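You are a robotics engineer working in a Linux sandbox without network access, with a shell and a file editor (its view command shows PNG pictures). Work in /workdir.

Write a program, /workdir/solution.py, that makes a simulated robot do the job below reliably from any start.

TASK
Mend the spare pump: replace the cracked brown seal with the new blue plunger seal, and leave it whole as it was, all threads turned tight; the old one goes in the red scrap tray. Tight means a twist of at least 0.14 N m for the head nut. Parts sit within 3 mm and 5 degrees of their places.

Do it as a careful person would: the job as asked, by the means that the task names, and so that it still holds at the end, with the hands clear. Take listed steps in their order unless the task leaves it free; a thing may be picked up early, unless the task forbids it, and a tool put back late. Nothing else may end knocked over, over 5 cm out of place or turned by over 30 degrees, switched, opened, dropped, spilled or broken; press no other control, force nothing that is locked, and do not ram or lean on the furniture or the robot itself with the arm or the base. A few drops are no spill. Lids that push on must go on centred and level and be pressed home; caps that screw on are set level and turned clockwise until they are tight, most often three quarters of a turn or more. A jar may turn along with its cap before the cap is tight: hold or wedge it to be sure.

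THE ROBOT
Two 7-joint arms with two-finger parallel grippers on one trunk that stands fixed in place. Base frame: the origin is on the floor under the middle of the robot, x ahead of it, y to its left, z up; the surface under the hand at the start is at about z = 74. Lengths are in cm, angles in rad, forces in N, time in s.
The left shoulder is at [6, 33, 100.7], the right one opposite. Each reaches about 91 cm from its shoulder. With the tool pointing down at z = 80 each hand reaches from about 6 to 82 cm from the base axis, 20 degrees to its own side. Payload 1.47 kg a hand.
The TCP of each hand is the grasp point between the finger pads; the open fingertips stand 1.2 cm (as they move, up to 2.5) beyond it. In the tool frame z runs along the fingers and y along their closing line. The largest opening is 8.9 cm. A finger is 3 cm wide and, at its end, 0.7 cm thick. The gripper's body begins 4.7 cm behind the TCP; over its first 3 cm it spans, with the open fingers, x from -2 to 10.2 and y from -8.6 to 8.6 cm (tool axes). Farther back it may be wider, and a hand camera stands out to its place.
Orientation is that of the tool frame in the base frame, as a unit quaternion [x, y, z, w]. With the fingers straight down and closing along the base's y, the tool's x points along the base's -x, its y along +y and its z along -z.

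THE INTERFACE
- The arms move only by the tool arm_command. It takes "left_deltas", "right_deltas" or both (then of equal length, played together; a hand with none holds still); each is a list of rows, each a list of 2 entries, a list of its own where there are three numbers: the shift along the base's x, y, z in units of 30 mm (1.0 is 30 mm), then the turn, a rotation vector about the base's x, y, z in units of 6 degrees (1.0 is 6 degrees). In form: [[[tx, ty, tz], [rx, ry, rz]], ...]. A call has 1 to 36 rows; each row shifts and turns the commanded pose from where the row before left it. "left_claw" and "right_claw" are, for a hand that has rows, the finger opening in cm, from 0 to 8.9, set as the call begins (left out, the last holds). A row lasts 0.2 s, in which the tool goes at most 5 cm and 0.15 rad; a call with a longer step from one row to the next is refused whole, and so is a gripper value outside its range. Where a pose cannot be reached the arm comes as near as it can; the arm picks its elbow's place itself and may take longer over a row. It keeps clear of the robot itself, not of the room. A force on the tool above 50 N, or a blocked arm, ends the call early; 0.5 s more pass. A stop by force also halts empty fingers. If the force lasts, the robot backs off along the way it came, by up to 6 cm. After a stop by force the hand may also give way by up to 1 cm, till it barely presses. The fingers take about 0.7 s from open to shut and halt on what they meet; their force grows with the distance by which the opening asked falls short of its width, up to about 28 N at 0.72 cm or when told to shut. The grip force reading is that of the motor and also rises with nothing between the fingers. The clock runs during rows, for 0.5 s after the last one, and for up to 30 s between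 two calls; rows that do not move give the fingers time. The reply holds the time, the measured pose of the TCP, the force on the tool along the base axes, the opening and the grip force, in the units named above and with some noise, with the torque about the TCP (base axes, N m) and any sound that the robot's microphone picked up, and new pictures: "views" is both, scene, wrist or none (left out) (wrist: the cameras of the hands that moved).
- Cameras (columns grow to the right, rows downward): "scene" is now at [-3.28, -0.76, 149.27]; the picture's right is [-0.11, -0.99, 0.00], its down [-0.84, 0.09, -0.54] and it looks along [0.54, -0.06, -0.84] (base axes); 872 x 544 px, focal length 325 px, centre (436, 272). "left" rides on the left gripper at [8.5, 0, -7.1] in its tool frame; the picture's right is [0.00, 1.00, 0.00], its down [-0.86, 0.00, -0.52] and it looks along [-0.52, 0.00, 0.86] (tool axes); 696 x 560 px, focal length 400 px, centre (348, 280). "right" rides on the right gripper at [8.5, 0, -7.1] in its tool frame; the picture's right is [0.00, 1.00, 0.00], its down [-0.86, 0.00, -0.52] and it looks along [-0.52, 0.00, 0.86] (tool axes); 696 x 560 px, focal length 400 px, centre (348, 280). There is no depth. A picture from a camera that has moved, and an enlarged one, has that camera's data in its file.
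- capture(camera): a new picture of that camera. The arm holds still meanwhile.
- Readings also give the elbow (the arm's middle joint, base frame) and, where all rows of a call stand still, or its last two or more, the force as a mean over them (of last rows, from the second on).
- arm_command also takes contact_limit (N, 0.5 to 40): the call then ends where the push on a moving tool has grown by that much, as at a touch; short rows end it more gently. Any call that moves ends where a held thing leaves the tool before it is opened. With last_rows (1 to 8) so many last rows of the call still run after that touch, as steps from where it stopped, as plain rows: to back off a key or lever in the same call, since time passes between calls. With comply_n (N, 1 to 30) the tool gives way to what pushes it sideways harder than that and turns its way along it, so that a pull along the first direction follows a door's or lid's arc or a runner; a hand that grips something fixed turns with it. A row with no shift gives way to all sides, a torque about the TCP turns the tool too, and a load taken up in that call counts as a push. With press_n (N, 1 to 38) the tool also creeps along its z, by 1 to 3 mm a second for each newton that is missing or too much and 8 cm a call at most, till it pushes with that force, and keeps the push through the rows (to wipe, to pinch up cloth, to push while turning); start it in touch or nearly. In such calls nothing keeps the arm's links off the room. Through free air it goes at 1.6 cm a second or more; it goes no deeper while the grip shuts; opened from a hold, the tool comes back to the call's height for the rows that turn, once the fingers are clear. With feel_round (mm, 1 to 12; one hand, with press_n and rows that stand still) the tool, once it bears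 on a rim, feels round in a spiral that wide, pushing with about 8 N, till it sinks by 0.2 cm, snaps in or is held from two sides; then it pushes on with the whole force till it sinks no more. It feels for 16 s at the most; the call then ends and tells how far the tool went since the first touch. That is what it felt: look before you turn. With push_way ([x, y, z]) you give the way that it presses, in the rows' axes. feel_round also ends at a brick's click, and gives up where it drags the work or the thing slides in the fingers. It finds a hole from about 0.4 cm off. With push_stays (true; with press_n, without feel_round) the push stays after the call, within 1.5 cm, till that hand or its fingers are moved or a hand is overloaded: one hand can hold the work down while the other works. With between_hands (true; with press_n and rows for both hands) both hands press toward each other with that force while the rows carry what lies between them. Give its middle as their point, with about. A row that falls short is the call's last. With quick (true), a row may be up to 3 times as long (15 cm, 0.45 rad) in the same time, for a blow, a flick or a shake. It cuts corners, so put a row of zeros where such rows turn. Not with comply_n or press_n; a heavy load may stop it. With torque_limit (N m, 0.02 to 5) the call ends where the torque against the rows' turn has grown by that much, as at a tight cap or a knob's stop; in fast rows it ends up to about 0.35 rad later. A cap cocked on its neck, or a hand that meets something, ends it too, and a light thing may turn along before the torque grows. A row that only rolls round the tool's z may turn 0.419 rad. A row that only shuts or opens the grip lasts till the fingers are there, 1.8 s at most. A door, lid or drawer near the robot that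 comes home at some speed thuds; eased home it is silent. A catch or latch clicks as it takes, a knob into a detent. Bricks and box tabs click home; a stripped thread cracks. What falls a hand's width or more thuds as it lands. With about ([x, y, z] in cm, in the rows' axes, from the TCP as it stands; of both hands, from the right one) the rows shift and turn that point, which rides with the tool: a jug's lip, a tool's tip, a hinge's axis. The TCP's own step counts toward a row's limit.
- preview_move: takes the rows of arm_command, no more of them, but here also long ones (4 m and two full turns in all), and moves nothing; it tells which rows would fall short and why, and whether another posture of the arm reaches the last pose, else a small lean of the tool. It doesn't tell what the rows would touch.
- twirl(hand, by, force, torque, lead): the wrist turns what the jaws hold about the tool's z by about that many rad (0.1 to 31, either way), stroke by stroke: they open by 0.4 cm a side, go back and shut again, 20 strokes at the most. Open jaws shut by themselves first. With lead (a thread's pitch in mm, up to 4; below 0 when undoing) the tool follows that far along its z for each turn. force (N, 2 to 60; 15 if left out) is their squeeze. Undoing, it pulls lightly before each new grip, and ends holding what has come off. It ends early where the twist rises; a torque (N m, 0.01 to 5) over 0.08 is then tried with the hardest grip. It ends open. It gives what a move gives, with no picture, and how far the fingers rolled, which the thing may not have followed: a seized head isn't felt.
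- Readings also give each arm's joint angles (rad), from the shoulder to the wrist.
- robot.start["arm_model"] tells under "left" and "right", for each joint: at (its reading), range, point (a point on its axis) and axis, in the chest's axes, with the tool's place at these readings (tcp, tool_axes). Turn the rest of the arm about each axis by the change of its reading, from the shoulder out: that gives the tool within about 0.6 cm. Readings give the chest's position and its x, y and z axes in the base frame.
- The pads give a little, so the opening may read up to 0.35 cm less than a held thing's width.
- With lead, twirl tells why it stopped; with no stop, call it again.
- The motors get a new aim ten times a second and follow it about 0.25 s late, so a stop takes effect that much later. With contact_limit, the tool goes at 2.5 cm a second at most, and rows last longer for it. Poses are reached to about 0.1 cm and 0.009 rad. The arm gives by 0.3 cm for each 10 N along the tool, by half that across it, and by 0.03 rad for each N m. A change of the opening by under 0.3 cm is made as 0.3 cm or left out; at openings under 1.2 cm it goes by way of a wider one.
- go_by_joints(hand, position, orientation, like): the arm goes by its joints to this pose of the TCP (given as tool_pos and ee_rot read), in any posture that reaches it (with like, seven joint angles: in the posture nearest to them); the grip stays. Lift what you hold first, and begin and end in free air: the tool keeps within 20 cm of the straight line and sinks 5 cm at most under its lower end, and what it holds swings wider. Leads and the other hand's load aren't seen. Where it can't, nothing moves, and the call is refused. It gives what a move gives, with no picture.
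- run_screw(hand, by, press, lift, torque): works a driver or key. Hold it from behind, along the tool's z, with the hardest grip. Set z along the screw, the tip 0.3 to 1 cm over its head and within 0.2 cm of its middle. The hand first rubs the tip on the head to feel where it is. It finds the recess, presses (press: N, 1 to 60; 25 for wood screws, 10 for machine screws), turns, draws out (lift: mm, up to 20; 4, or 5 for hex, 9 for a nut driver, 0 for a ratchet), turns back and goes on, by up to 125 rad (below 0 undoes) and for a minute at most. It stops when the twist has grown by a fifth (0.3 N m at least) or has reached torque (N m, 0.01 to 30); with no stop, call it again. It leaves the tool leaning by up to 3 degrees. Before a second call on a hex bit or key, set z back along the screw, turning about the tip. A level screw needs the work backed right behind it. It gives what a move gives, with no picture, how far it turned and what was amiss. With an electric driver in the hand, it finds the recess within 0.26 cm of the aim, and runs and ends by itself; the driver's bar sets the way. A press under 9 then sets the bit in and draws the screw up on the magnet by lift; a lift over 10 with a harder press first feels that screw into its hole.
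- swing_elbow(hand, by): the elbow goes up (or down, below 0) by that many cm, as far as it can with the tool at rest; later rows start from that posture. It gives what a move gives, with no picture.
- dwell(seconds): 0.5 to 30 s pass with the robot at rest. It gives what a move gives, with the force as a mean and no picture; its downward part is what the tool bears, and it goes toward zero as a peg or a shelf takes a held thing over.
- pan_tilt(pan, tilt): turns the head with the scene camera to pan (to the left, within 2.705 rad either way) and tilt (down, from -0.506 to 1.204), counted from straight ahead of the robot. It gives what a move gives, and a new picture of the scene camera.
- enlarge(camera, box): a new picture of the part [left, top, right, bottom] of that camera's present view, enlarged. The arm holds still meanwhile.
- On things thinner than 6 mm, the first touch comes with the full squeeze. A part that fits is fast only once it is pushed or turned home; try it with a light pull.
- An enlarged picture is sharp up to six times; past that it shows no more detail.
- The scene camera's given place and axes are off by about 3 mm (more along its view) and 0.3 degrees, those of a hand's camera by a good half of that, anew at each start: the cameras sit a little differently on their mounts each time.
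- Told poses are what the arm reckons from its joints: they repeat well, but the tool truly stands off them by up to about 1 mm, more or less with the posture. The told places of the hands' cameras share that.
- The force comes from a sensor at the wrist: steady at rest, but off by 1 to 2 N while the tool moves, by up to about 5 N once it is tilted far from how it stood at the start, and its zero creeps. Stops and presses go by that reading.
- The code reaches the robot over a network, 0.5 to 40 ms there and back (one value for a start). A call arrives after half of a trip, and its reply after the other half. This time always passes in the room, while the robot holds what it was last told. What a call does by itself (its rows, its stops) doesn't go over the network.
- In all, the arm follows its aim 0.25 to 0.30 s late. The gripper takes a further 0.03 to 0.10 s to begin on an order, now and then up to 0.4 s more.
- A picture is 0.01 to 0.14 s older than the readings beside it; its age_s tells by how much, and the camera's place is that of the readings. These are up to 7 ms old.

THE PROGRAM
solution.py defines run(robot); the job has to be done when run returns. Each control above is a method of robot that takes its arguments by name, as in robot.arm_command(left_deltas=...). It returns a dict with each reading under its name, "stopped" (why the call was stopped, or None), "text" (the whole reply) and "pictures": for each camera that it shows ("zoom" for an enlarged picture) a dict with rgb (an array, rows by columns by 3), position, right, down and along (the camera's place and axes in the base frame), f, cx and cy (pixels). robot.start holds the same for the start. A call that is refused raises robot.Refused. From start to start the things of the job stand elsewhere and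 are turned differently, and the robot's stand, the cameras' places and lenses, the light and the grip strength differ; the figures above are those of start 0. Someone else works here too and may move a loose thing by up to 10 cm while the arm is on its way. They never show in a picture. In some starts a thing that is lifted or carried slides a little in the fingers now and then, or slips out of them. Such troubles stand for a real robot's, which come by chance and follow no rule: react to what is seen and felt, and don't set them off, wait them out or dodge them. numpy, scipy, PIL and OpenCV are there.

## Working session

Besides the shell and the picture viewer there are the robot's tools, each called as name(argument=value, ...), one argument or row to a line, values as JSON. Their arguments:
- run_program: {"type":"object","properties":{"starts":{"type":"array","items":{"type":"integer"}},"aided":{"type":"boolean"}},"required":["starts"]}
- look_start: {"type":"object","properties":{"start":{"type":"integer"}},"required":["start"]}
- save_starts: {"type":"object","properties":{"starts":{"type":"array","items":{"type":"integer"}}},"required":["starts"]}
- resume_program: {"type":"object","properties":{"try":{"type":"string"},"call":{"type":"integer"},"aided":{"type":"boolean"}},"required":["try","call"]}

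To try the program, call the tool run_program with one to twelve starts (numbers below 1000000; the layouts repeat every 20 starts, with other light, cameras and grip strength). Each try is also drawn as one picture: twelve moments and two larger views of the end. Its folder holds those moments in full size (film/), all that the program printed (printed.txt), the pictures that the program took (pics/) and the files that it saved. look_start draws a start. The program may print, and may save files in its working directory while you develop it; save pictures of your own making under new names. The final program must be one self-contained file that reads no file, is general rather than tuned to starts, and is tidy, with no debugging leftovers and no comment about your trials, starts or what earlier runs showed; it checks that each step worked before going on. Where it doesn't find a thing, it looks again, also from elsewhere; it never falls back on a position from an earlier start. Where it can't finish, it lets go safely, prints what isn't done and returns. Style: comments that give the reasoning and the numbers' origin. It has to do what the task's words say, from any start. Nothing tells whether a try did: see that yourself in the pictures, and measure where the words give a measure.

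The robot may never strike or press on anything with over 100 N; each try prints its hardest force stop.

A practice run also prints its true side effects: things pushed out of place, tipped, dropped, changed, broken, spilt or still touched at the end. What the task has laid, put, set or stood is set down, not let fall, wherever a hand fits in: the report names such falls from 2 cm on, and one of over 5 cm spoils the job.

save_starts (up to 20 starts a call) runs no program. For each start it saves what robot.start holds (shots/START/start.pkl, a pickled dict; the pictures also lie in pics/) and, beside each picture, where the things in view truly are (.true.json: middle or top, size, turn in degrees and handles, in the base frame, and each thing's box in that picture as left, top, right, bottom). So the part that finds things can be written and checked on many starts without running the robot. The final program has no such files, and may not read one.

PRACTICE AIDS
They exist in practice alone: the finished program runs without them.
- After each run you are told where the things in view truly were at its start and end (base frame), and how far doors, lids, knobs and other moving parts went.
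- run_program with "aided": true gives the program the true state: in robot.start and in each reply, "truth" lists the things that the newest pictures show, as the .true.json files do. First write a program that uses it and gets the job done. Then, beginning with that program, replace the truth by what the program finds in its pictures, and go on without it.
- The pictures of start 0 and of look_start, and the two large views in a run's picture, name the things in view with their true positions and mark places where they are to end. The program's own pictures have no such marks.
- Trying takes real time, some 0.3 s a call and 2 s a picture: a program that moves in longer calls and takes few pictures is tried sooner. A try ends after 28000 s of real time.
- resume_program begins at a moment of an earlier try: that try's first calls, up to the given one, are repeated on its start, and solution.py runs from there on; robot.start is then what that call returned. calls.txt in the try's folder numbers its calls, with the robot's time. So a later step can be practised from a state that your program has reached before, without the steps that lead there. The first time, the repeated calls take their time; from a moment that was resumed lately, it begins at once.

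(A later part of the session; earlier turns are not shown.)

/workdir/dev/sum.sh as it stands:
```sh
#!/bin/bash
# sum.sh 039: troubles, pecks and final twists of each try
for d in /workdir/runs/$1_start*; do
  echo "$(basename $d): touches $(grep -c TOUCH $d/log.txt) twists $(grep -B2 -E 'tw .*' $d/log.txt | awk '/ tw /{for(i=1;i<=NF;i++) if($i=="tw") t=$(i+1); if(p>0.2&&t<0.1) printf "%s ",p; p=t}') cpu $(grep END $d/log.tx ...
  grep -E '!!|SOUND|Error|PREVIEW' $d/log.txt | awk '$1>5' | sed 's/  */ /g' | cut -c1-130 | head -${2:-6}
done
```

```bash
cd /workdir && wc -l src/*.py && cat dev/mk.sh && dev/mk.sh && python3 -c "import ast;ast.parse(open('solution.py').read())" && wc -l solution.py
```

```text
  172 src/p1_geometry.py
  161 src/p2_vision.py
  339 src/p3_things.py
  247 src/p4_hand.py
  383 src/p5_bench.py
  509 src/p6_job.py
 1811 total
#!/bin/bash
# mk.sh [final|extra.py]
cd /workdir; cat src/p*.py > solution.py
if [ "$1" != final ]; then cat dev/wrap.py >> solution.py; [ -n "$1" ] && cat "$1" >> solution.py; fi
python3 -m py_compile solution.py && (python3 -m pyflakes solution.py 2>/dev/null; wc -l solution.py)
1922 solution.py
1922 solution.py
```

run_program(
  starts=[407,408,409,410,411,412,413,414,415,416,417,418],
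)

```text
start 407: the program ran to its end; ended at 1093 s after 394 calls; force stops 0; side effects: none; picture: runs/073_start407/film.png
truly, at the start (base frame, cm): blue plunger seal middle [35.7, -8.6, 74.5], turned -90.0 degrees; seal case middle [46.5, 10.0, 83.4], turned -90.0 degrees; brass pump head middle [46.5, 10.0, 86.2], turned -90.0 degrees; head nut middle [46.5, 15.6, 87.8], turned -90.0 degrees; head nut middle [46.5, 4.4, 87.8], turned -90.0 degrees; red scrap tray top [31.8, -21.3, 74.4], turned -129.0 degrees; tee socket wrench middle [47.0, -23.0, 79.5], turned -90.0 degrees; red scrap tray middle [31.8, -21.3, 75.3], turned -129.0 degrees
truly, at the end (base frame, cm): seal case middle [46.5, 10.0, 83.4], turned -90.0 degrees; brass pump head middle [46.5, 10.0, 86.2], turned -90.0 degrees; head nut middle [46.5, 15.6, 87.8], turned -113.0 degrees; head nut middle [46.5, 4.4, 87.8], turned -175.0 degrees; cracked brown seal middle [32.0, -21.1, 74.9], turned -89.0 degrees; red scrap tray top [31.8, -21.3, 74.4], turned -129.0 degrees; tee socket wrench middle [47.0, -23.1, 79.5], turned -91.0 degrees; red scrap tray middle [31.8, -21.3, 75.3], turned -129.0 degrees
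The pump is mended.

start 408: the program ran to its end; ended at 1090 s after 367 calls; force stops 0; side effects: none; picture: runs/073_start408/film.png
truly, at the start (base frame, cm): blue plunger seal middle [60.2, 5.2, 74.5], turned -82.0 degrees; seal case middle [51.5, 0.0, 83.4], turned -90.0 degrees; brass pump head middle [51.5, 0.0, 86.2], turned -90.0 degrees; head nut middle [51.5, 5.6, 87.8], turned -90.0 degrees; head nut middle [51.5, -5.6, 87.8], turned -90.0 degrees; red scrap tray top [32.7, -31.8, 74.4], turned 60.0 degrees; tee socket wrench middle [52.0, -33.0, 79.5], turned -90.0 degrees; red scrap tray middle [32.7, -31.8, 75.3], turned 60.0 degrees
truly, at the end (base frame, cm): seal case middle [51.6, 0.0, 83.4], turned -90.0 degrees; brass pump head middle [51.5, 0.0, 86.2], turned -90.0 degrees; head nut middle [51.5, 5.6, 87.8], turned -107.0 degrees; head nut middle [51.5, -5.6, 87.8], turned -168.0 degrees; cracked brown seal middle [32.8, -31.8, 74.9], turned -89.0 degrees; red scrap tray top [32.7, -31.8, 74.4], turned 60.0 degrees; red scrap tray middle [32.7, -31.8, 75.3], turned 60.0 degrees; tee socket wrench middle [52.0, -33.1, 79.5], turned -91.0 degrees
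The pump is mended.

start 409: the program ran to its end; ended at 1112 s after 402 calls; force stops 0; side effects: none; picture: runs/073_start409/film.png
truly, at the start (base frame, cm): blue plunger seal middle [43.7, -8.1, 74.5], turned -177.0 degrees; seal case middle [61.5, 10.0, 83.4], turned -90.0 degrees; brass pump head middle [61.5, 10.0, 86.2], turned -90.0 degrees; head nut middle [61.5, 15.6, 87.8], turned -90.0 degrees; head nut middle [61.5, 4.4, 87.8], turned -90.0 degrees; red scrap tray top [45.6, -19.3, 74.4], turned -146.0 degrees; red scrap tray middle [45.6, -19.3, 75.3], turned -146.0 degrees; tee socket wrench middle [62.0, -23.0, 79.5], turned -90.0 degrees
truly, at the end (base frame, cm): seal case middle [61.5, 10.0, 83.4], turned -90.0 degrees; brass pump head middle [61.5, 10.0, 86.2], turned -90.0 degrees; head nut middle [61.5, 15.6, 87.8], turned -115.0 degrees; head nut middle [61.5, 4.4, 87.8], turned -168.0 degrees; cracked brown seal middle [45.8, -19.2, 74.9], turned -89.0 degrees; red scrap tray top [45.6, -19.3, 74.4], turned -146.0 degrees
The pump is mended.

start 410: the program ran to its end; ended at 1345 s after 616 calls; force stops 0; side effects: none; picture: runs/073_start410/film.png
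truly, at the start (base frame, cm): blue plunger seal middle [33.9, 3.3, 74.5], turned -145.0 degrees; seal case middle [46.5, 15.0, 83.4], turned -90.0 degrees; brass pump head middle [46.5, 15.0, 86.2], turned -90.0 degrees; head nut middle [46.5, 20.6, 87.8], turned -90.0 degrees; head nut middle [46.5, 9.4, 87.8], turned -90.0 degrees; red scrap tray top [29.2, -13.2, 74.4], turned 33.0 degrees; tee socket wrench middle [47.0, -18.0, 79.5], turned -90.0 degrees; pump leaflet middle [69.3, 5.9, 87.3], turned -107.0 degrees; red scrap tray middle [29.2, -13.2, 75.3], turned 33.0 degrees
truly, at the end (base frame, cm): seal case middle [46.5, 14.9, 83.4], turned -90.0 degrees; brass pump head middle [46.5, 14.9, 86.2], turned -90.0 degrees; head nut middle [46.5, 20.6, 87.8], turned -112.0 degrees; head nut middle [46.5, 9.4, 87.8], turned 124.0 degrees; cracked brown seal middle [29.4, -13.2, 74.9], turned -90.0 degrees; red scrap tray top [29.2, -13.2, 74.4], turned 33.0 degrees; tee socket wrench middle [47.0, -18.0, 79.5], turned -89.0 degrees
The pump is mended.

start 411: the program ran to its end; ended at 1064 s after 368 calls; force stops 0; side effects: none; picture: runs/073_start411/film.png
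truly, at the start (base frame, cm): blue plunger seal middle [62.5, -13.5, 74.5], turned -10.0 degrees; seal case middle [46.5, 5.0, 83.4], turned -90.0 degrees; brass pump head middle [46.5, 5.0, 86.2], turned -90.0 degrees; head nut middle [46.5, 10.6, 87.8], turned -90.0 degrees; head nut middle [46.5, -0.6, 87.8], turned -90.0 degrees; red scrap tray top [31.0, -31.0, 74.4], turned -90.0 degrees; tee socket wrench middle [47.0, -28.0, 79.5], turned -90.0 degrees; pump leaflet middle [75.2, 10.4, 87.3], turned -90.0 degrees; red scrap tray middle [31.0, -31.0, 75.3], turned -90.0 degrees
truly, at the end (base frame, cm): seal case middle [46.5, 5.0, 83.4], turned -90.0 degrees; brass pump head middle [46.5, 5.0, 86.2], turned -90.0 degrees; head nut middle [46.5, 10.6, 87.8], turned -111.0 degrees; head nut middle [46.5, -0.6, 87.8], turned -175.0 degrees; cracked brown seal middle [31.1, -31.0, 74.9], turned -90.0 degrees; red scrap tray top [31.0, -31.0, 74.4], turned -90.0 degrees; red scrap tray middle [31.0, -31.0, 75.3], turned -90.0 degrees; tee socket wrench middle [47.0, -28.1, 79.5], turned -90.0 degrees
The pump is mended.

start 412: the program ran to its end; ended at 1101 s after 386 calls; force stops 0; side effects: none; picture: runs/073_start412/film.png
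truly, at the start (base frame, cm): blue plunger seal middle [37.0, -6.0, 74.5], turned 177.0 degrees; seal case middle [56.5, 0.0, 83.4], turned -90.0 degrees; brass pump head middle [56.5, 0.0, 86.2], turned -90.0 degrees; head nut middle [56.5, 5.6, 87.8], turned -90.0 degrees; head nut middle [56.5, -5.6, 87.8], turned -90.0 degrees; red scrap tray top [38.8, -23.3, 74.4], turned -177.0 degrees; red scrap tray middle [38.8, -23.3, 75.3], turned -177.0 degrees; tee socket wrench middle [57.0, -33.0, 79.5], turned -90.0 degrees
truly, at the end (base frame, cm): seal case middle [56.5, 0.0, 83.4], turned -91.0 degrees; brass pump head middle [56.5, 0.0, 86.2], turned -91.0 degrees; head nut middle [56.5, 5.6, 87.8], turned -113.0 degrees; head nut middle [56.5, -5.6, 87.8], turned -168.0 degrees; cracked brown seal middle [38.8, -23.4, 74.9], turned -90.0 degrees; red scrap tray top [38.8, -23.3, 74.4], turned -177.0 degrees; red scrap tray middle [38.8, -23.3, 75.3], turned -177.0 degrees; tee socket wrench middle [57.0, -33.0, 79.5], turned -90.0 degrees
The pump is mended.

start 413: the program ran to its end; ended at 1073 s after 352 calls; force stops 0; side effects: none; picture: runs/073_start413/film.png
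truly, at the start (base frame, cm): blue plunger seal middle [38.1, 4.9, 74.5], turned -115.0 degrees; seal case middle [51.5, 10.0, 83.4], turned -90.0 degrees; brass pump head middle [51.5, 10.0, 86.2], turned -90.0 degrees; head nut middle [51.5, 15.6, 87.8], turned -90.0 degrees; head nut middle [51.5, 4.4, 87.8], turned -90.0 degrees; red scrap tray top [33.2, -16.1, 74.4], turned -109.0 degrees; tee socket wrench middle [52.0, -23.0, 79.5], turned -90.0 degrees; red scrap tray middle [33.2, -16.1, 75.3], turned -109.0 degrees; pump leaflet middle [71.4, 1.1, 87.3], turned -88.0 degrees
truly, at the end (base frame, cm): seal case middle [51.5, 10.0, 83.4], turned -90.0 degrees; brass pump head middle [51.5, 10.0, 86.2], turned -90.0 degrees; head nut middle [51.5, 15.6, 87.8], turned -171.0 degrees; head nut middle [51.5, 4.4, 87.8], turned -172.0 degrees; cracked brown seal middle [33.2, -16.1, 74.9], turned -90.0 degrees; red scrap tray top [33.2, -16.1, 74.4], turned -109.0 degrees; tee socket wrench middle [52.0, -23.1, 79.5], turned -90.0 degrees
The pump is mended.

start 414: the program ran to its end; ended at 1085 s after 394 calls; force stops 0; side effects: none; picture: runs/073_start414/film.png
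truly, at the start (base frame, cm): blue plunger seal middle [38.9, -32.3, 74.5], turned -98.0 degrees; seal case middle [46.5, 0.0, 83.4], turned -90.0 degrees; brass pump head middle [46.5, 0.0, 86.2], turned -90.0 degrees; head nut middle [46.5, 5.6, 87.8], turned -90.0 degrees; head nut middle [46.5, -5.6, 87.8], turned -90.0 degrees; red scrap tray top [28.4, -10.2, 74.4], turned 147.0 degrees; tee socket wrench middle [47.0, -33.0, 79.5], turned -90.0 degrees; red scrap tray middle [28.4, -10.2, 75.3], turned 147.0 degrees
truly, at the end (base frame, cm): seal case middle [46.5, 0.0, 83.4], turned -90.0 degrees; brass pump head middle [46.5, 0.0, 86.2], turned -90.0 degrees; head nut middle [46.5, 5.6, 87.8], turned -112.0 degrees; head nut middle [46.5, -5.6, 87.8], turned 128.0 degrees; cracked brown seal middle [28.4, -10.2, 74.9], turned -89.0 degrees; red scrap tray top [28.4, -10.2, 74.4], turned 147.0 degrees; tee socket wrench middle [47.0, -33.1, 79.5], turned -90.0 degrees
The pump is mended.

start 415: the program ran to its end; ended at 1135 s after 442 calls; force stops 0; side effects: none; picture: runs/073_start415/film.png
truly, at the start (base frame, cm): blue plunger seal middle [37.7, 15.5, 74.5], turned -90.0 degrees; seal case middle [51.5, 15.0, 83.4], turned -90.0 degrees; brass pump head middle [51.5, 15.0, 86.2], turned -90.0 degrees; head nut middle [51.5, 20.6, 87.8], turned -90.0 degrees; head nut middle [51.5, 9.4, 87.8], turned -90.0 degrees; red scrap tray top [33.0, -7.8, 74.4], turned -134.0 degrees; tee socket wrench middle [52.0, -18.0, 79.5], turned -90.0 degrees; red scrap tray middle [33.0, -7.8, 75.3], turned -134.0 degrees
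truly, at the end (base frame, cm): seal case middle [51.5, 15.0, 83.4], turned -90.0 degrees; brass pump head middle [51.5, 15.0, 86.2], turned -90.0 degrees; head nut middle [51.5, 20.6, 87.8], turned -54.0 degrees; head nut middle [51.5, 9.4, 87.8], turned -174.0 degrees; cracked brown seal middle [33.1, -7.8, 74.9], turned -80.0 degrees; red scrap tray top [33.0, -7.8, 74.4], turned -134.0 degrees
The pump is mended.

start 416: the program ran to its end; ended at 1125 s after 406 calls; force stops 0; side effects: none; picture: runs/073_start416/film.png
truly, at the start (base frame, cm): blue plunger seal middle [33.3, -14.1, 74.5], turned -14.0 degrees; seal case middle [46.5, 10.0, 83.4], turned -90.0 degrees; brass pump head middle [46.5, 10.0, 86.2], turned -90.0 degrees; head nut middle [46.5, 15.6, 87.8], turned -90.0 degrees; head nut middle [46.5, 4.4, 87.8], turned -90.0 degrees; red scrap tray top [31.0, -26.0, 74.4], turned -90.0 degrees; tee socket wrench middle [47.0, -23.0, 79.5], turned -90.0 degrees; red scrap tray middle [31.0, -26.0, 75.3], turned -90.0 degrees
truly, at the end (base frame, cm): seal case middle [46.5, 10.0, 83.4], turned -90.0 degrees; brass pump head middle [46.5, 10.0, 86.2], turned -90.0 degrees; head nut middle [46.5, 15.6, 87.8], turned -110.0 degrees; head nut middle [46.5, 4.4, 87.8], turned -169.0 degrees; cracked brown seal middle [31.0, -26.1, 74.9], turned -89.0 degrees; red scrap tray top [31.0, -26.1, 74.4], turned -90.0 degrees; red scrap tray middle [31.0, -26.1, 75.3], turned -90.0 degrees; tee socket wrench middle [47.0, -23.1, 79.5], turned -91.0 degrees
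The pump is mended.

start 417: the program ran to its end; ended at 1046 s after 342 calls; force stops 0; side effects: none; picture: runs/073_start417/film.png
truly, at the start (base frame, cm): blue plunger seal middle [37.0, -8.4, 74.5], turned 68.0 degrees; seal case middle [46.5, 0.0, 83.4], turned -90.0 degrees; brass pump head middle [46.5, 0.0, 86.2], turned -90.0 degrees; head nut middle [46.5, 5.6, 87.8], turned -90.0 degrees; head nut middle [46.5, -5.6, 87.8], turned -90.0 degrees; red scrap tray top [27.4, -23.5, 74.4], turned 170.0 degrees; tee socket wrench middle [47.0, -33.0, 79.5], turned -90.0 degrees; red scrap tray middle [27.4, -23.5, 75.3], turned 170.0 degrees; pump leaflet middle [69.0, -7.8, 87.3], turned -89.0 degrees
truly, at the end (base frame, cm): seal case middle [46.5, 0.0, 83.4], turned -90.0 degrees; brass pump head middle [46.5, 0.0, 86.2], turned -90.0 degrees; head nut middle [46.5, 5.6, 87.8], turned -118.0 degrees; head nut middle [46.5, -5.6, 87.8], turned -112.0 degrees; cracked brown seal middle [27.5, -23.4, 74.9], turned -89.0 degrees; red scrap tray top [27.4, -23.5, 74.4], turned 170.0 degrees; tee socket wrench middle [47.0, -33.0, 79.5], turned -89.0 degrees; red scrap tray middle [27.4, -23.5, 75.3], turned 170.0 degrees
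The pump is mended.

start 418: the program ran to its end; ended at 1029 s after 328 calls; force stops 0; side effects: none; picture: runs/073_start418/film.png
truly, at the start (base frame, cm): blue plunger seal middle [42.4, -21.0, 74.5], turned -146.0 degrees; seal case middle [56.5, 10.0, 83.4], turned -90.0 degrees; brass pump head middle [56.5, 10.0, 86.2], turned -90.0 degrees; head nut middle [56.5, 15.6, 87.8], turned -90.0 degrees; head nut middle [56.5, 4.4, 87.8], turned -90.0 degrees; red scrap tray top [34.7, -2.9, 74.4], turned -83.0 degrees; tee socket wrench middle [57.0, -23.0, 79.5], turned -90.0 degrees; red scrap tray middle [34.7, -2.9, 75.3], turned -83.0 degrees
truly, at the end (base frame, cm): seal case middle [56.5, 10.0, 83.4], turned -90.0 degrees; brass pump head middle [56.5, 10.0, 86.2], turned -90.0 degrees; head nut middle [56.5, 15.6, 87.8], turned -109.0 degrees; head nut middle [56.5, 4.4, 87.8], turned -176.0 degrees; cracked brown seal middle [34.7, -2.9, 74.9], turned -80.0 degrees; red scrap tray top [34.7, -2.9, 74.4], turned -83.0 degrees
The pump is mended.
```

```bash
cd /workdir && cat src/p1_geometry.py src/p2_vision.py
```

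```text
"""Mend the spare pump: swap the cracked brown plunger seal for the new blue one.

The fingers spin the two head nuts off, lift head and seal case away in one piece, change the
seal, and put all back; the tee wrench then pulls the nuts tight. Things are found by fitting
models of their outlines to the pictures, and each is looked at again just before it is taken
and, in the fingers, just before it is fitted. Lengths are in cm, angles in degrees, forces in N.
"""
import collections
import contextlib
import functools
import itertools
import math

import cv2
import numpy as np
from numpy.linalg import norm
from scipy.spatial import ConvexHull
from scipy.spatial.transform import Rotation

TABLE = 74.0
ORIGIN, UP = np.zeros(3), np.array([0.0, 0.0, 1.0])


class Trouble(Exception):
    """A step went wrong."""


class Dropped(Trouble):
    """The held thing has left the fingers."""


class Stuck(Trouble):
    """An arm cannot make a move from the posture that it is in."""


# ---------------------------------------------------------------------------------- geometry

def wrap(angle, period=360.0):
    return (angle + period / 2) % period - period / 2


def heading(way):
    return math.degrees(math.atan2(way[1], way[0]))


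def turn(yaw=0.0, pitch=0.0, roll=0.0):
    return Rotation.from_euler('ZYX', [yaw, pitch, roll], degrees=True).as_matrix()


def attitude(angles):
    """Tool axes for (yaw, lean, roll).

    All zero is fingers down with the camera toward the robot. The lean is about the closing line;
    a positive one brings the camera under the hand.
    """
    return turn(angles[0], -angles[1], angles[2]) * [-1, 1, -1]


def angles_of(R, near):
    """The reverse of `attitude`, with the yaw within half a turn of `near`."""
    yaw, pitch, roll = Rotation.from_matrix(R * [-1, 1, -1]).as_euler('ZYX', degrees=True)
    return np.array([near + wrap(yaw - near), -pitch, roll])


class Pose:
    """A place and axes. `match` tells how well it fitted, if it comes from a picture."""

    def __init__(self, at, R=np.eye(3), match=0.0):
        self.at, self.R, self.match = np.array(at, float), R, match

    @property
    def yaw(self):
        return heading(self.R[:, 0])

    @property
    def tilt(self):
        return math.degrees(math.acos(min(1.0, abs(self.R[2, 2]))))

    def place(self, points):
        return np.asarray(points, float) @ self.R.T + self.at

    def local(self, points):
        return (np.asarray(points, float) - self.at) @ self.R

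    def carrying(self, inner):
        """Where a pose given in this one's frame is."""
        return Pose(self.place(inner.at), self.R @ inner.R, inner.match)

    def pitched(self, angle, pivot):
        """Turned about its own y axis, through a point given in its own frame."""
        return self.carrying(Pose(pivot, turn(0, angle))).carrying(Pose(-pivot))

    def relative(self, outer):
        """A pose, given in this one's frame."""
        return Pose(self.local(outer.at), self.R.T @ outer.R, outer.match)


def ring(radius, z, at=(0, 0), sides=32):
    """Corners of a level regular polygon; a hexagon has its flats toward x."""
    a = np.radians(30 + np.arange(sides) * 360 / sides)
    return np.column_stack([at[0] + radius * np.cos(a), at[1] + radius * np.sin(a), np.full(sides, z)])


def oblong(length, width, corner, z, at=(0, 0)):
    """Outline of a level rectangle with rounded corners."""
    a = np.radians([quarter * 90 + k * 22.5 for quarter in range(4) for k in range(5)])
    signs = np.repeat([[1, 1], [-1, 1], [-1, -1], [1, -1]], 5, 0)
    flat = signs * [length / 2 - corner, width / 2 - corner] + corner * np.column_stack([np.cos(a), np.sin(a)])
    return np.column_stack([flat + at, np.full(20, z)])


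class Solid:
    """The convex hull of some outlines. It shows its silhouette, and those `rims` that face the eye."""

    def __init__(self, *outlines, rims=()):
        self.corners, self.rims = np.concatenate(outlines), rims
        self.faces = np.unique(ConvexHull(self.corners).equations.round(6), axis=0)

    def segments(self, eye):
        rays = self.corners - eye
        sight = rays.mean(0)
        flat = rays @ np.linalg.svd(sight[None])[2][1:].T / np.maximum(rays @ sight, 1e-3)[:, None]
        middle = self.corners[:, 2].mean()
        loops = [self.corners[ConvexHull(flat).vertices]]
        loops += [rim for rim in self.rims if (eye[2] - rim[0, 2]) * (rim[0, 2] - middle) > 0]
        return np.concatenate([np.stack([loop, np.roll(loop, -1, 0)], 1) for loop in loops])

    def blocks(self, points, eye):
        """Whether the sight line from each point to the eye passes through the solid."""
        outside = points @ self.faces[:, :3].T + self.faces[:, 3]
        rate = (eye - points) @ self.faces[:, :3].T
        cross = -outside / np.where(abs(rate) < 1e-9, 1e-9, rate)
        return np.where(rate > -1e-9, cross, 1).min(1) - np.where(rate > -1e-9, 0, cross).max(1).clip(0) > 1e-3


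class Faceted(Solid):
    """A prism round the z axis that also shows the edges between the sides that face the eye."""

    def segments(self, eye):
        low, high = np.split(self.corners, 2)
        sides = (low + np.roll(low, -1, 0))[:, :2] / 2
        facing = ((eye[:2] - sides) * sides).sum(1) > 0
        return np.concatenate([super().segments(eye), np.stack([low, high], 1)[facing & np.roll(facing, 1)]])


def prism(outline, foot, top, holes=(), kind=Solid):
    """An upright solid on an outline, with the outlines of the holes through it."""
    low, high = ([loop + [0, 0, z] for loop in (outline, *holes)] for z in (foot, top))
    return kind(low[0], high[0], rims=low + high)


def edge_points(shape, eye, spacing):
    """Points on the edges of a shape (a list of solids) that the eye sees, and the edges' directions."""
    points, ways = [], []
    for part in shape:
        segments = part.segments(eye)
        span = segments[:, 1] - segments[:, 0]
        length = norm(span, axis=1)
        ends = np.cumsum(length)
        along = np.arange(spacing / 2, ends[-1], spacing)
        k = np.searchsorted(ends, along)
        way = span[k] / length[k, None]
        point = segments[k, 1] - way * (ends[k] - along)[:, None]
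        seen = np.ones(len(point), bool)
        for other in shape:
            if other is not part:
                seen &= ~other.blocks(point, eye)
        points.append(point[seen])
        ways.append(way[seen])
    return np.concatenate(points), np.concatenate(ways)


# ------------------------------------------------------------------------------------ vision

class View:
    """A picture with its camera's pose (axes right, down, along) and that camera's colour for grey."""

    def __init__(self, picture, white=1.0, camera=None):
        self.rgb, self.white = np.asarray(picture['rgb'], np.float32), white
        told = np.array([picture['right'], picture['down'], picture['along']], float).T
        self.camera = camera or Pose(picture['position'], told)
        # The told centre counts from the first pixel's corner, OpenCV from its middle.
        self.f, self.centre = picture['f'], np.array([picture['cx'], picture['cy']]) - 0.5
        self.smooth = cv2.GaussianBlur(self.rgb, (0, 0), 0.7)
        self.clear = np.ones(self.rgb.shape[:2], np.uint8)
        # Products of the colour slopes, relative to the brightness so that dark and light count alike.
        blurred = cv2.GaussianBlur(self.rgb, (0, 0), 1.2)
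        level = norm(blurred, axis=2, keepdims=True) + 40
        gx, gy = (cv2.Sobel(blurred, cv2.CV_32F, k, 1 - k, scale=0.125) / level for k in (1, 0))
        self.slopes = np.dstack([(gx * gx).sum(2), (gx * gy).sum(2), (gy * gy).sum(2)])

    def project(self, points):
        local = self.camera.local(points)
        return self.centre + self.f * local[..., :2] / np.maximum(local[..., 2:], 0.1)

    def on_level(self, pixel, z):
        ray = self.camera.R @ np.append((pixel - self.centre) / self.f, 1)
        return self.camera.at + ray * (z - self.camera.at[2]) / min(ray[2], -1e-3)

    def pixel_size(self, point):
        return max(self.camera.local(point)[2], 1.0) / self.f

    def shows(self, points):
        return sample(self.clear, self.project(points)) > 0

    def hide(self, corners):
        cv2.fillConvexPoly(self.clear, cv2.convexHull(self.project(corners).round().astype(np.int32)), 0)

    def shares(self, rgb):
        """Red, green and blue as shares of their sum, without the camera's cast."""
        rgb = rgb / self.white + 4  # the 4 keeps the grain in black parts from looking coloured
        return np.moveaxis(rgb / rgb.sum(-1, keepdims=True), -1, 0)

    def outline(self, shape, pose):
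        """A shape's visible edge points, some 3 px apart: in space, in the picture, and their normals."""
        spacing = 2 * self.pixel_size(pose.at)
        points, ways = edge_points(shape, pose.local(self.camera.at), spacing)
        points, ways = pose.place(points), ways @ pose.R.T
        pixels = self.project(points)
        tangent = (self.project(points + 0.01 * spacing * ways) - pixels) * 100
        length = norm(tangent, axis=1) + 1e-9
        # An edge that runs toward the camera counts only for as much as it shows.
        keep = (np.diff(np.cumsum(length) // 3, prepend=0) > 0) & self.shows(points)
        return points[keep], pixels[keep], (tangent[:, ::-1] * [1, -1] / length[:, None])[keep]


def sample(image, pixels):
    """The image at these places; zero outside it."""
    if pixels.size == 0:
        return np.zeros(pixels.shape[:-1] + image.shape[2:])
    grid = np.asarray(pixels, np.float32).reshape(-1, pixels.shape[-2], 2)
    return cv2.remap(image, grid, None, cv2.INTER_LINEAR).reshape(pixels.shape[:-1] + image.shape[2:])


def cast_of(picture):
    """The colour of the grey table, which fills most of the picture's middle."""
    rgb = np.asarray(picture['rgb'], float)
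    rows, columns = rgb.shape[:2]
    middle = rgb[rows // 5:rows * 3 // 5, columns // 4:columns * 3 // 4].reshape(-1, 3)
    white = np.median(middle[middle.sum(1) >= np.median(middle.sum(1))], axis=0)
    return white / white.mean()


def scan(view, shape, poses, radius, axes=np.eye(3)):
    """The best of the poses, each tried at all shifts within `radius` along the first two `axes`.

    Its `match` is near 1 where the picture has edges all along the outline, near 0 by chance.
    """
    best = Pose(poses[0].at, poses[0].R)
    for pose in poses:
        points, _, normals = view.outline(shape, pose)
        if len(points) < 12:
            continue
        keep = slice(None, None, 1 + len(points) // 150)
        points, (nx, ny) = points[keep], normals[keep].T
        pitch = 1.5 * np.median(view.camera.local(points)[:, 2]) / view.f
        line = np.arange(-int(radius / pitch), int(radius / pitch) + 1) * pitch
        shifts = np.stack(np.meshgrid(line, line), -1).reshape(-1, 2) @ axes.T[:2]
        xx, xy, yy = np.moveaxis(sample(view.slopes, view.project(points + shifts[:, None])), -1, 0)
        across = np.sqrt((xx * nx * nx + 2 * xy * nx * ny + yy * ny * ny).clip(0))
        along = np.sqrt((xx + yy - across ** 2).clip(0))
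        score = ((across - along) / (across + along + 0.02)).mean(1)
        if score.max() > best.match:
            best = Pose(pose.at + shifts[score.argmax()], pose.R, score.max())
    return best


def nearest_edges(view, pixels, normals, reach):
    """For each point, how far along its normal the best edge lies (px), and its contrast (0: none)."""
    steps = np.arange(-reach - 1.5, reach + 1.6, 0.5)
    line = pixels[:, None] + steps[:, None] * normals[:, None]
    tangent = normals[:, None, ::-1] * [1, -1]
    colours = sum(sample(view.smooth, line + k * tangent) for k in (-1, 0, 1)) / 3
    slope = norm(colours[:, 4:] - colours[:, :-4], axis=-1)
    contrast = (slope / (norm(colours[:, 4:] + colours[:, :-4], axis=-1) / 2 + 40))[:, 1:-1]
    before, peak, after = slope[:, :-2], slope[:, 1:-1], slope[:, 2:]
    offsets = steps[3:-3] + 0.25 * (before - after) / np.minimum(before - 2 * peak + after, -1e-6)
    merit = np.sqrt(contrast) * np.exp(-0.5 * (steps[3:-3] / (0.7 * reach)) ** 2)
    merit *= (peak >= before) & (peak > after) & (contrast > 0.035)
    best = np.arange(len(pixels)), merit.argmax(1)
    return offsets[best], contrast[best] * (merit[best] > 0)


def fit(view, shape, pose, play, axes=np.eye(3), pivot=None):
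    """Slide a shape onto the edges near it, by robust least squares.

    `play` is how far it may plausibly shift along and turn about the three `axes`. The result's
    `match` is the share of its edge points that have an edge within a pixel.
    """
    pose, moved = Pose(pose.at, pose.R), np.zeros(6)
    scale = np.concatenate([play[:3], np.radians(play[3:])])
    for reach in (6, 4, 3, 2, 2, 1.5, 1.5):
        points, pixels, normals = view.outline(shape, pose)
        if len(points) < 12:
            return Pose(pose.at, pose.R)
        centre = pose.at if pivot is None else pivot
        gaps, contrast = nearest_edges(view, pixels, normals, reach)
        motions = list(axes.T) + [np.cross(axis, points - centre) for axis in axes.T]
        rates = np.array([((view.project(points + 1e-4 * m) - pixels) * normals).sum(1) / 1e-4 for m in motions])
        rates, gaps, step = rates.T * scale, gaps * (contrast > 0), np.zeros(6)
        for _ in range(4):
            weight = 4 * np.minimum(1, contrast / 0.2) / (1 + ((gaps - rates @ step) / (0.25 * reach)) ** 2) ** 2
            step = np.linalg.solve((rates.T * weight) @ rates + np.eye(6), (rates.T * weight) @ gaps - moved)
        moved += step
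        swing = Rotation.from_rotvec(axes @ (step * scale)[3:]).as_matrix()
        pose = Pose(centre + swing @ (pose.at - centre) + axes @ (step * scale)[:3], swing @ pose.R,
                    np.mean((contrast > 0) & (abs(gaps - rates @ step) < 1)))
    return pose


def patches(view, colour):
    """Middle and size (px) of each patch of a colour."""
    mask = (colour(*view.shares(view.smooth)) & (view.clear > 0)).astype(np.uint8)
    _, _, boxes, middles = cv2.connectedComponentsWithStats(cv2.morphologyEx(mask, cv2.MORPH_CLOSE, np.ones((3, 3))))
    return [(middle, max(box[2:4])) for box, middle in zip(boxes[1:], middles[1:]) if box[4] > 5]


def specks(view, size):
    """Places where edges of all directions crowd within `size` px, as they do on a small part."""
    xx, xy, yy = np.moveaxis(cv2.GaussianBlur(view.slopes, (0, 0), size / 3), -1, 0)
    weaker = ((xx + yy) / 2 - np.hypot((xx - yy) / 2, xy)) * view.clear
    peaks = (weaker >= cv2.dilate(weaker, np.ones((int(size) | 1,) * 2))) & (weaker * size > 1e-3)
    return [(np.array([column, row], float), size) for row, column in np.argwhere(peaks)]


def clutter(view, outline, middle, radius):
    """The share of two circles round a part that has edges half as strong as those on its outline."""
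    circles = np.vstack([ring(k * radius, 0, sides=72)[:, :2] for k in (1, 1.25)])
    around = view.project(middle) + circles / view.pixel_size(middle)
    own, others = (sample(view.slopes, pixels)[:, [0, 2]].sum(1) for pixels in (outline, around))
    return np.mean(others > np.mean(own) / 4)
```

```bash
cd /workdir; dev/sum.sh 073 2>&1 | cut -c1-220 | head -120
```

```text
073_start407: touches 26 twists 0.35 0.36  cpu 30
073_start408: touches 12 twists 0.39 0.38  cpu 39
 1025 !! dock Dropped('the tee wrench slipped out of the fingers')
073_start409: touches 26 twists 0.26 0.26  cpu 31
 567 !! replace_stack Trouble('the head is not down on its seat')
073_start410: touches 72 twists 0.25 0.47 0.41  cpu 40
 582 !! replace_nut Dropped('a head nut slipped out of the fingers')
073_start411: touches 11 twists 0.43 0.41  cpu 35
 584 !! shut_on Trouble('the fingers did not shut on a head nut')
073_start412: touches 20 twists 0.34 0.35  cpu 33
 481 !! pick Dropped('the blue seal is not in the fingers')
073_start413: touches 17 twists  cpu 33
073_start414: touches 16 twists 0.42 0.37  cpu 34
 588 !! shut_on Trouble('the fingers did not shut on a head nut')
073_start415: touches 39 twists 0.35 0.34  cpu 29
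073_start416: touches 14 twists 0.29 0.35  cpu 42
 423 !! remove_stack Dropped('the head with the seal case slipped out of the fingers')
 438 !! remove_stack Trouble('the head with the seal case has caught on something')
 793 SOUND ['heard: thud']
 793 !! replace_nut Dropped('a head nut slipped out of the fingers')
073_start417: touches 13 twists 0.31 0.41  cpu 28
073_start418: touches 10 twists 0.55  cpu 28
```

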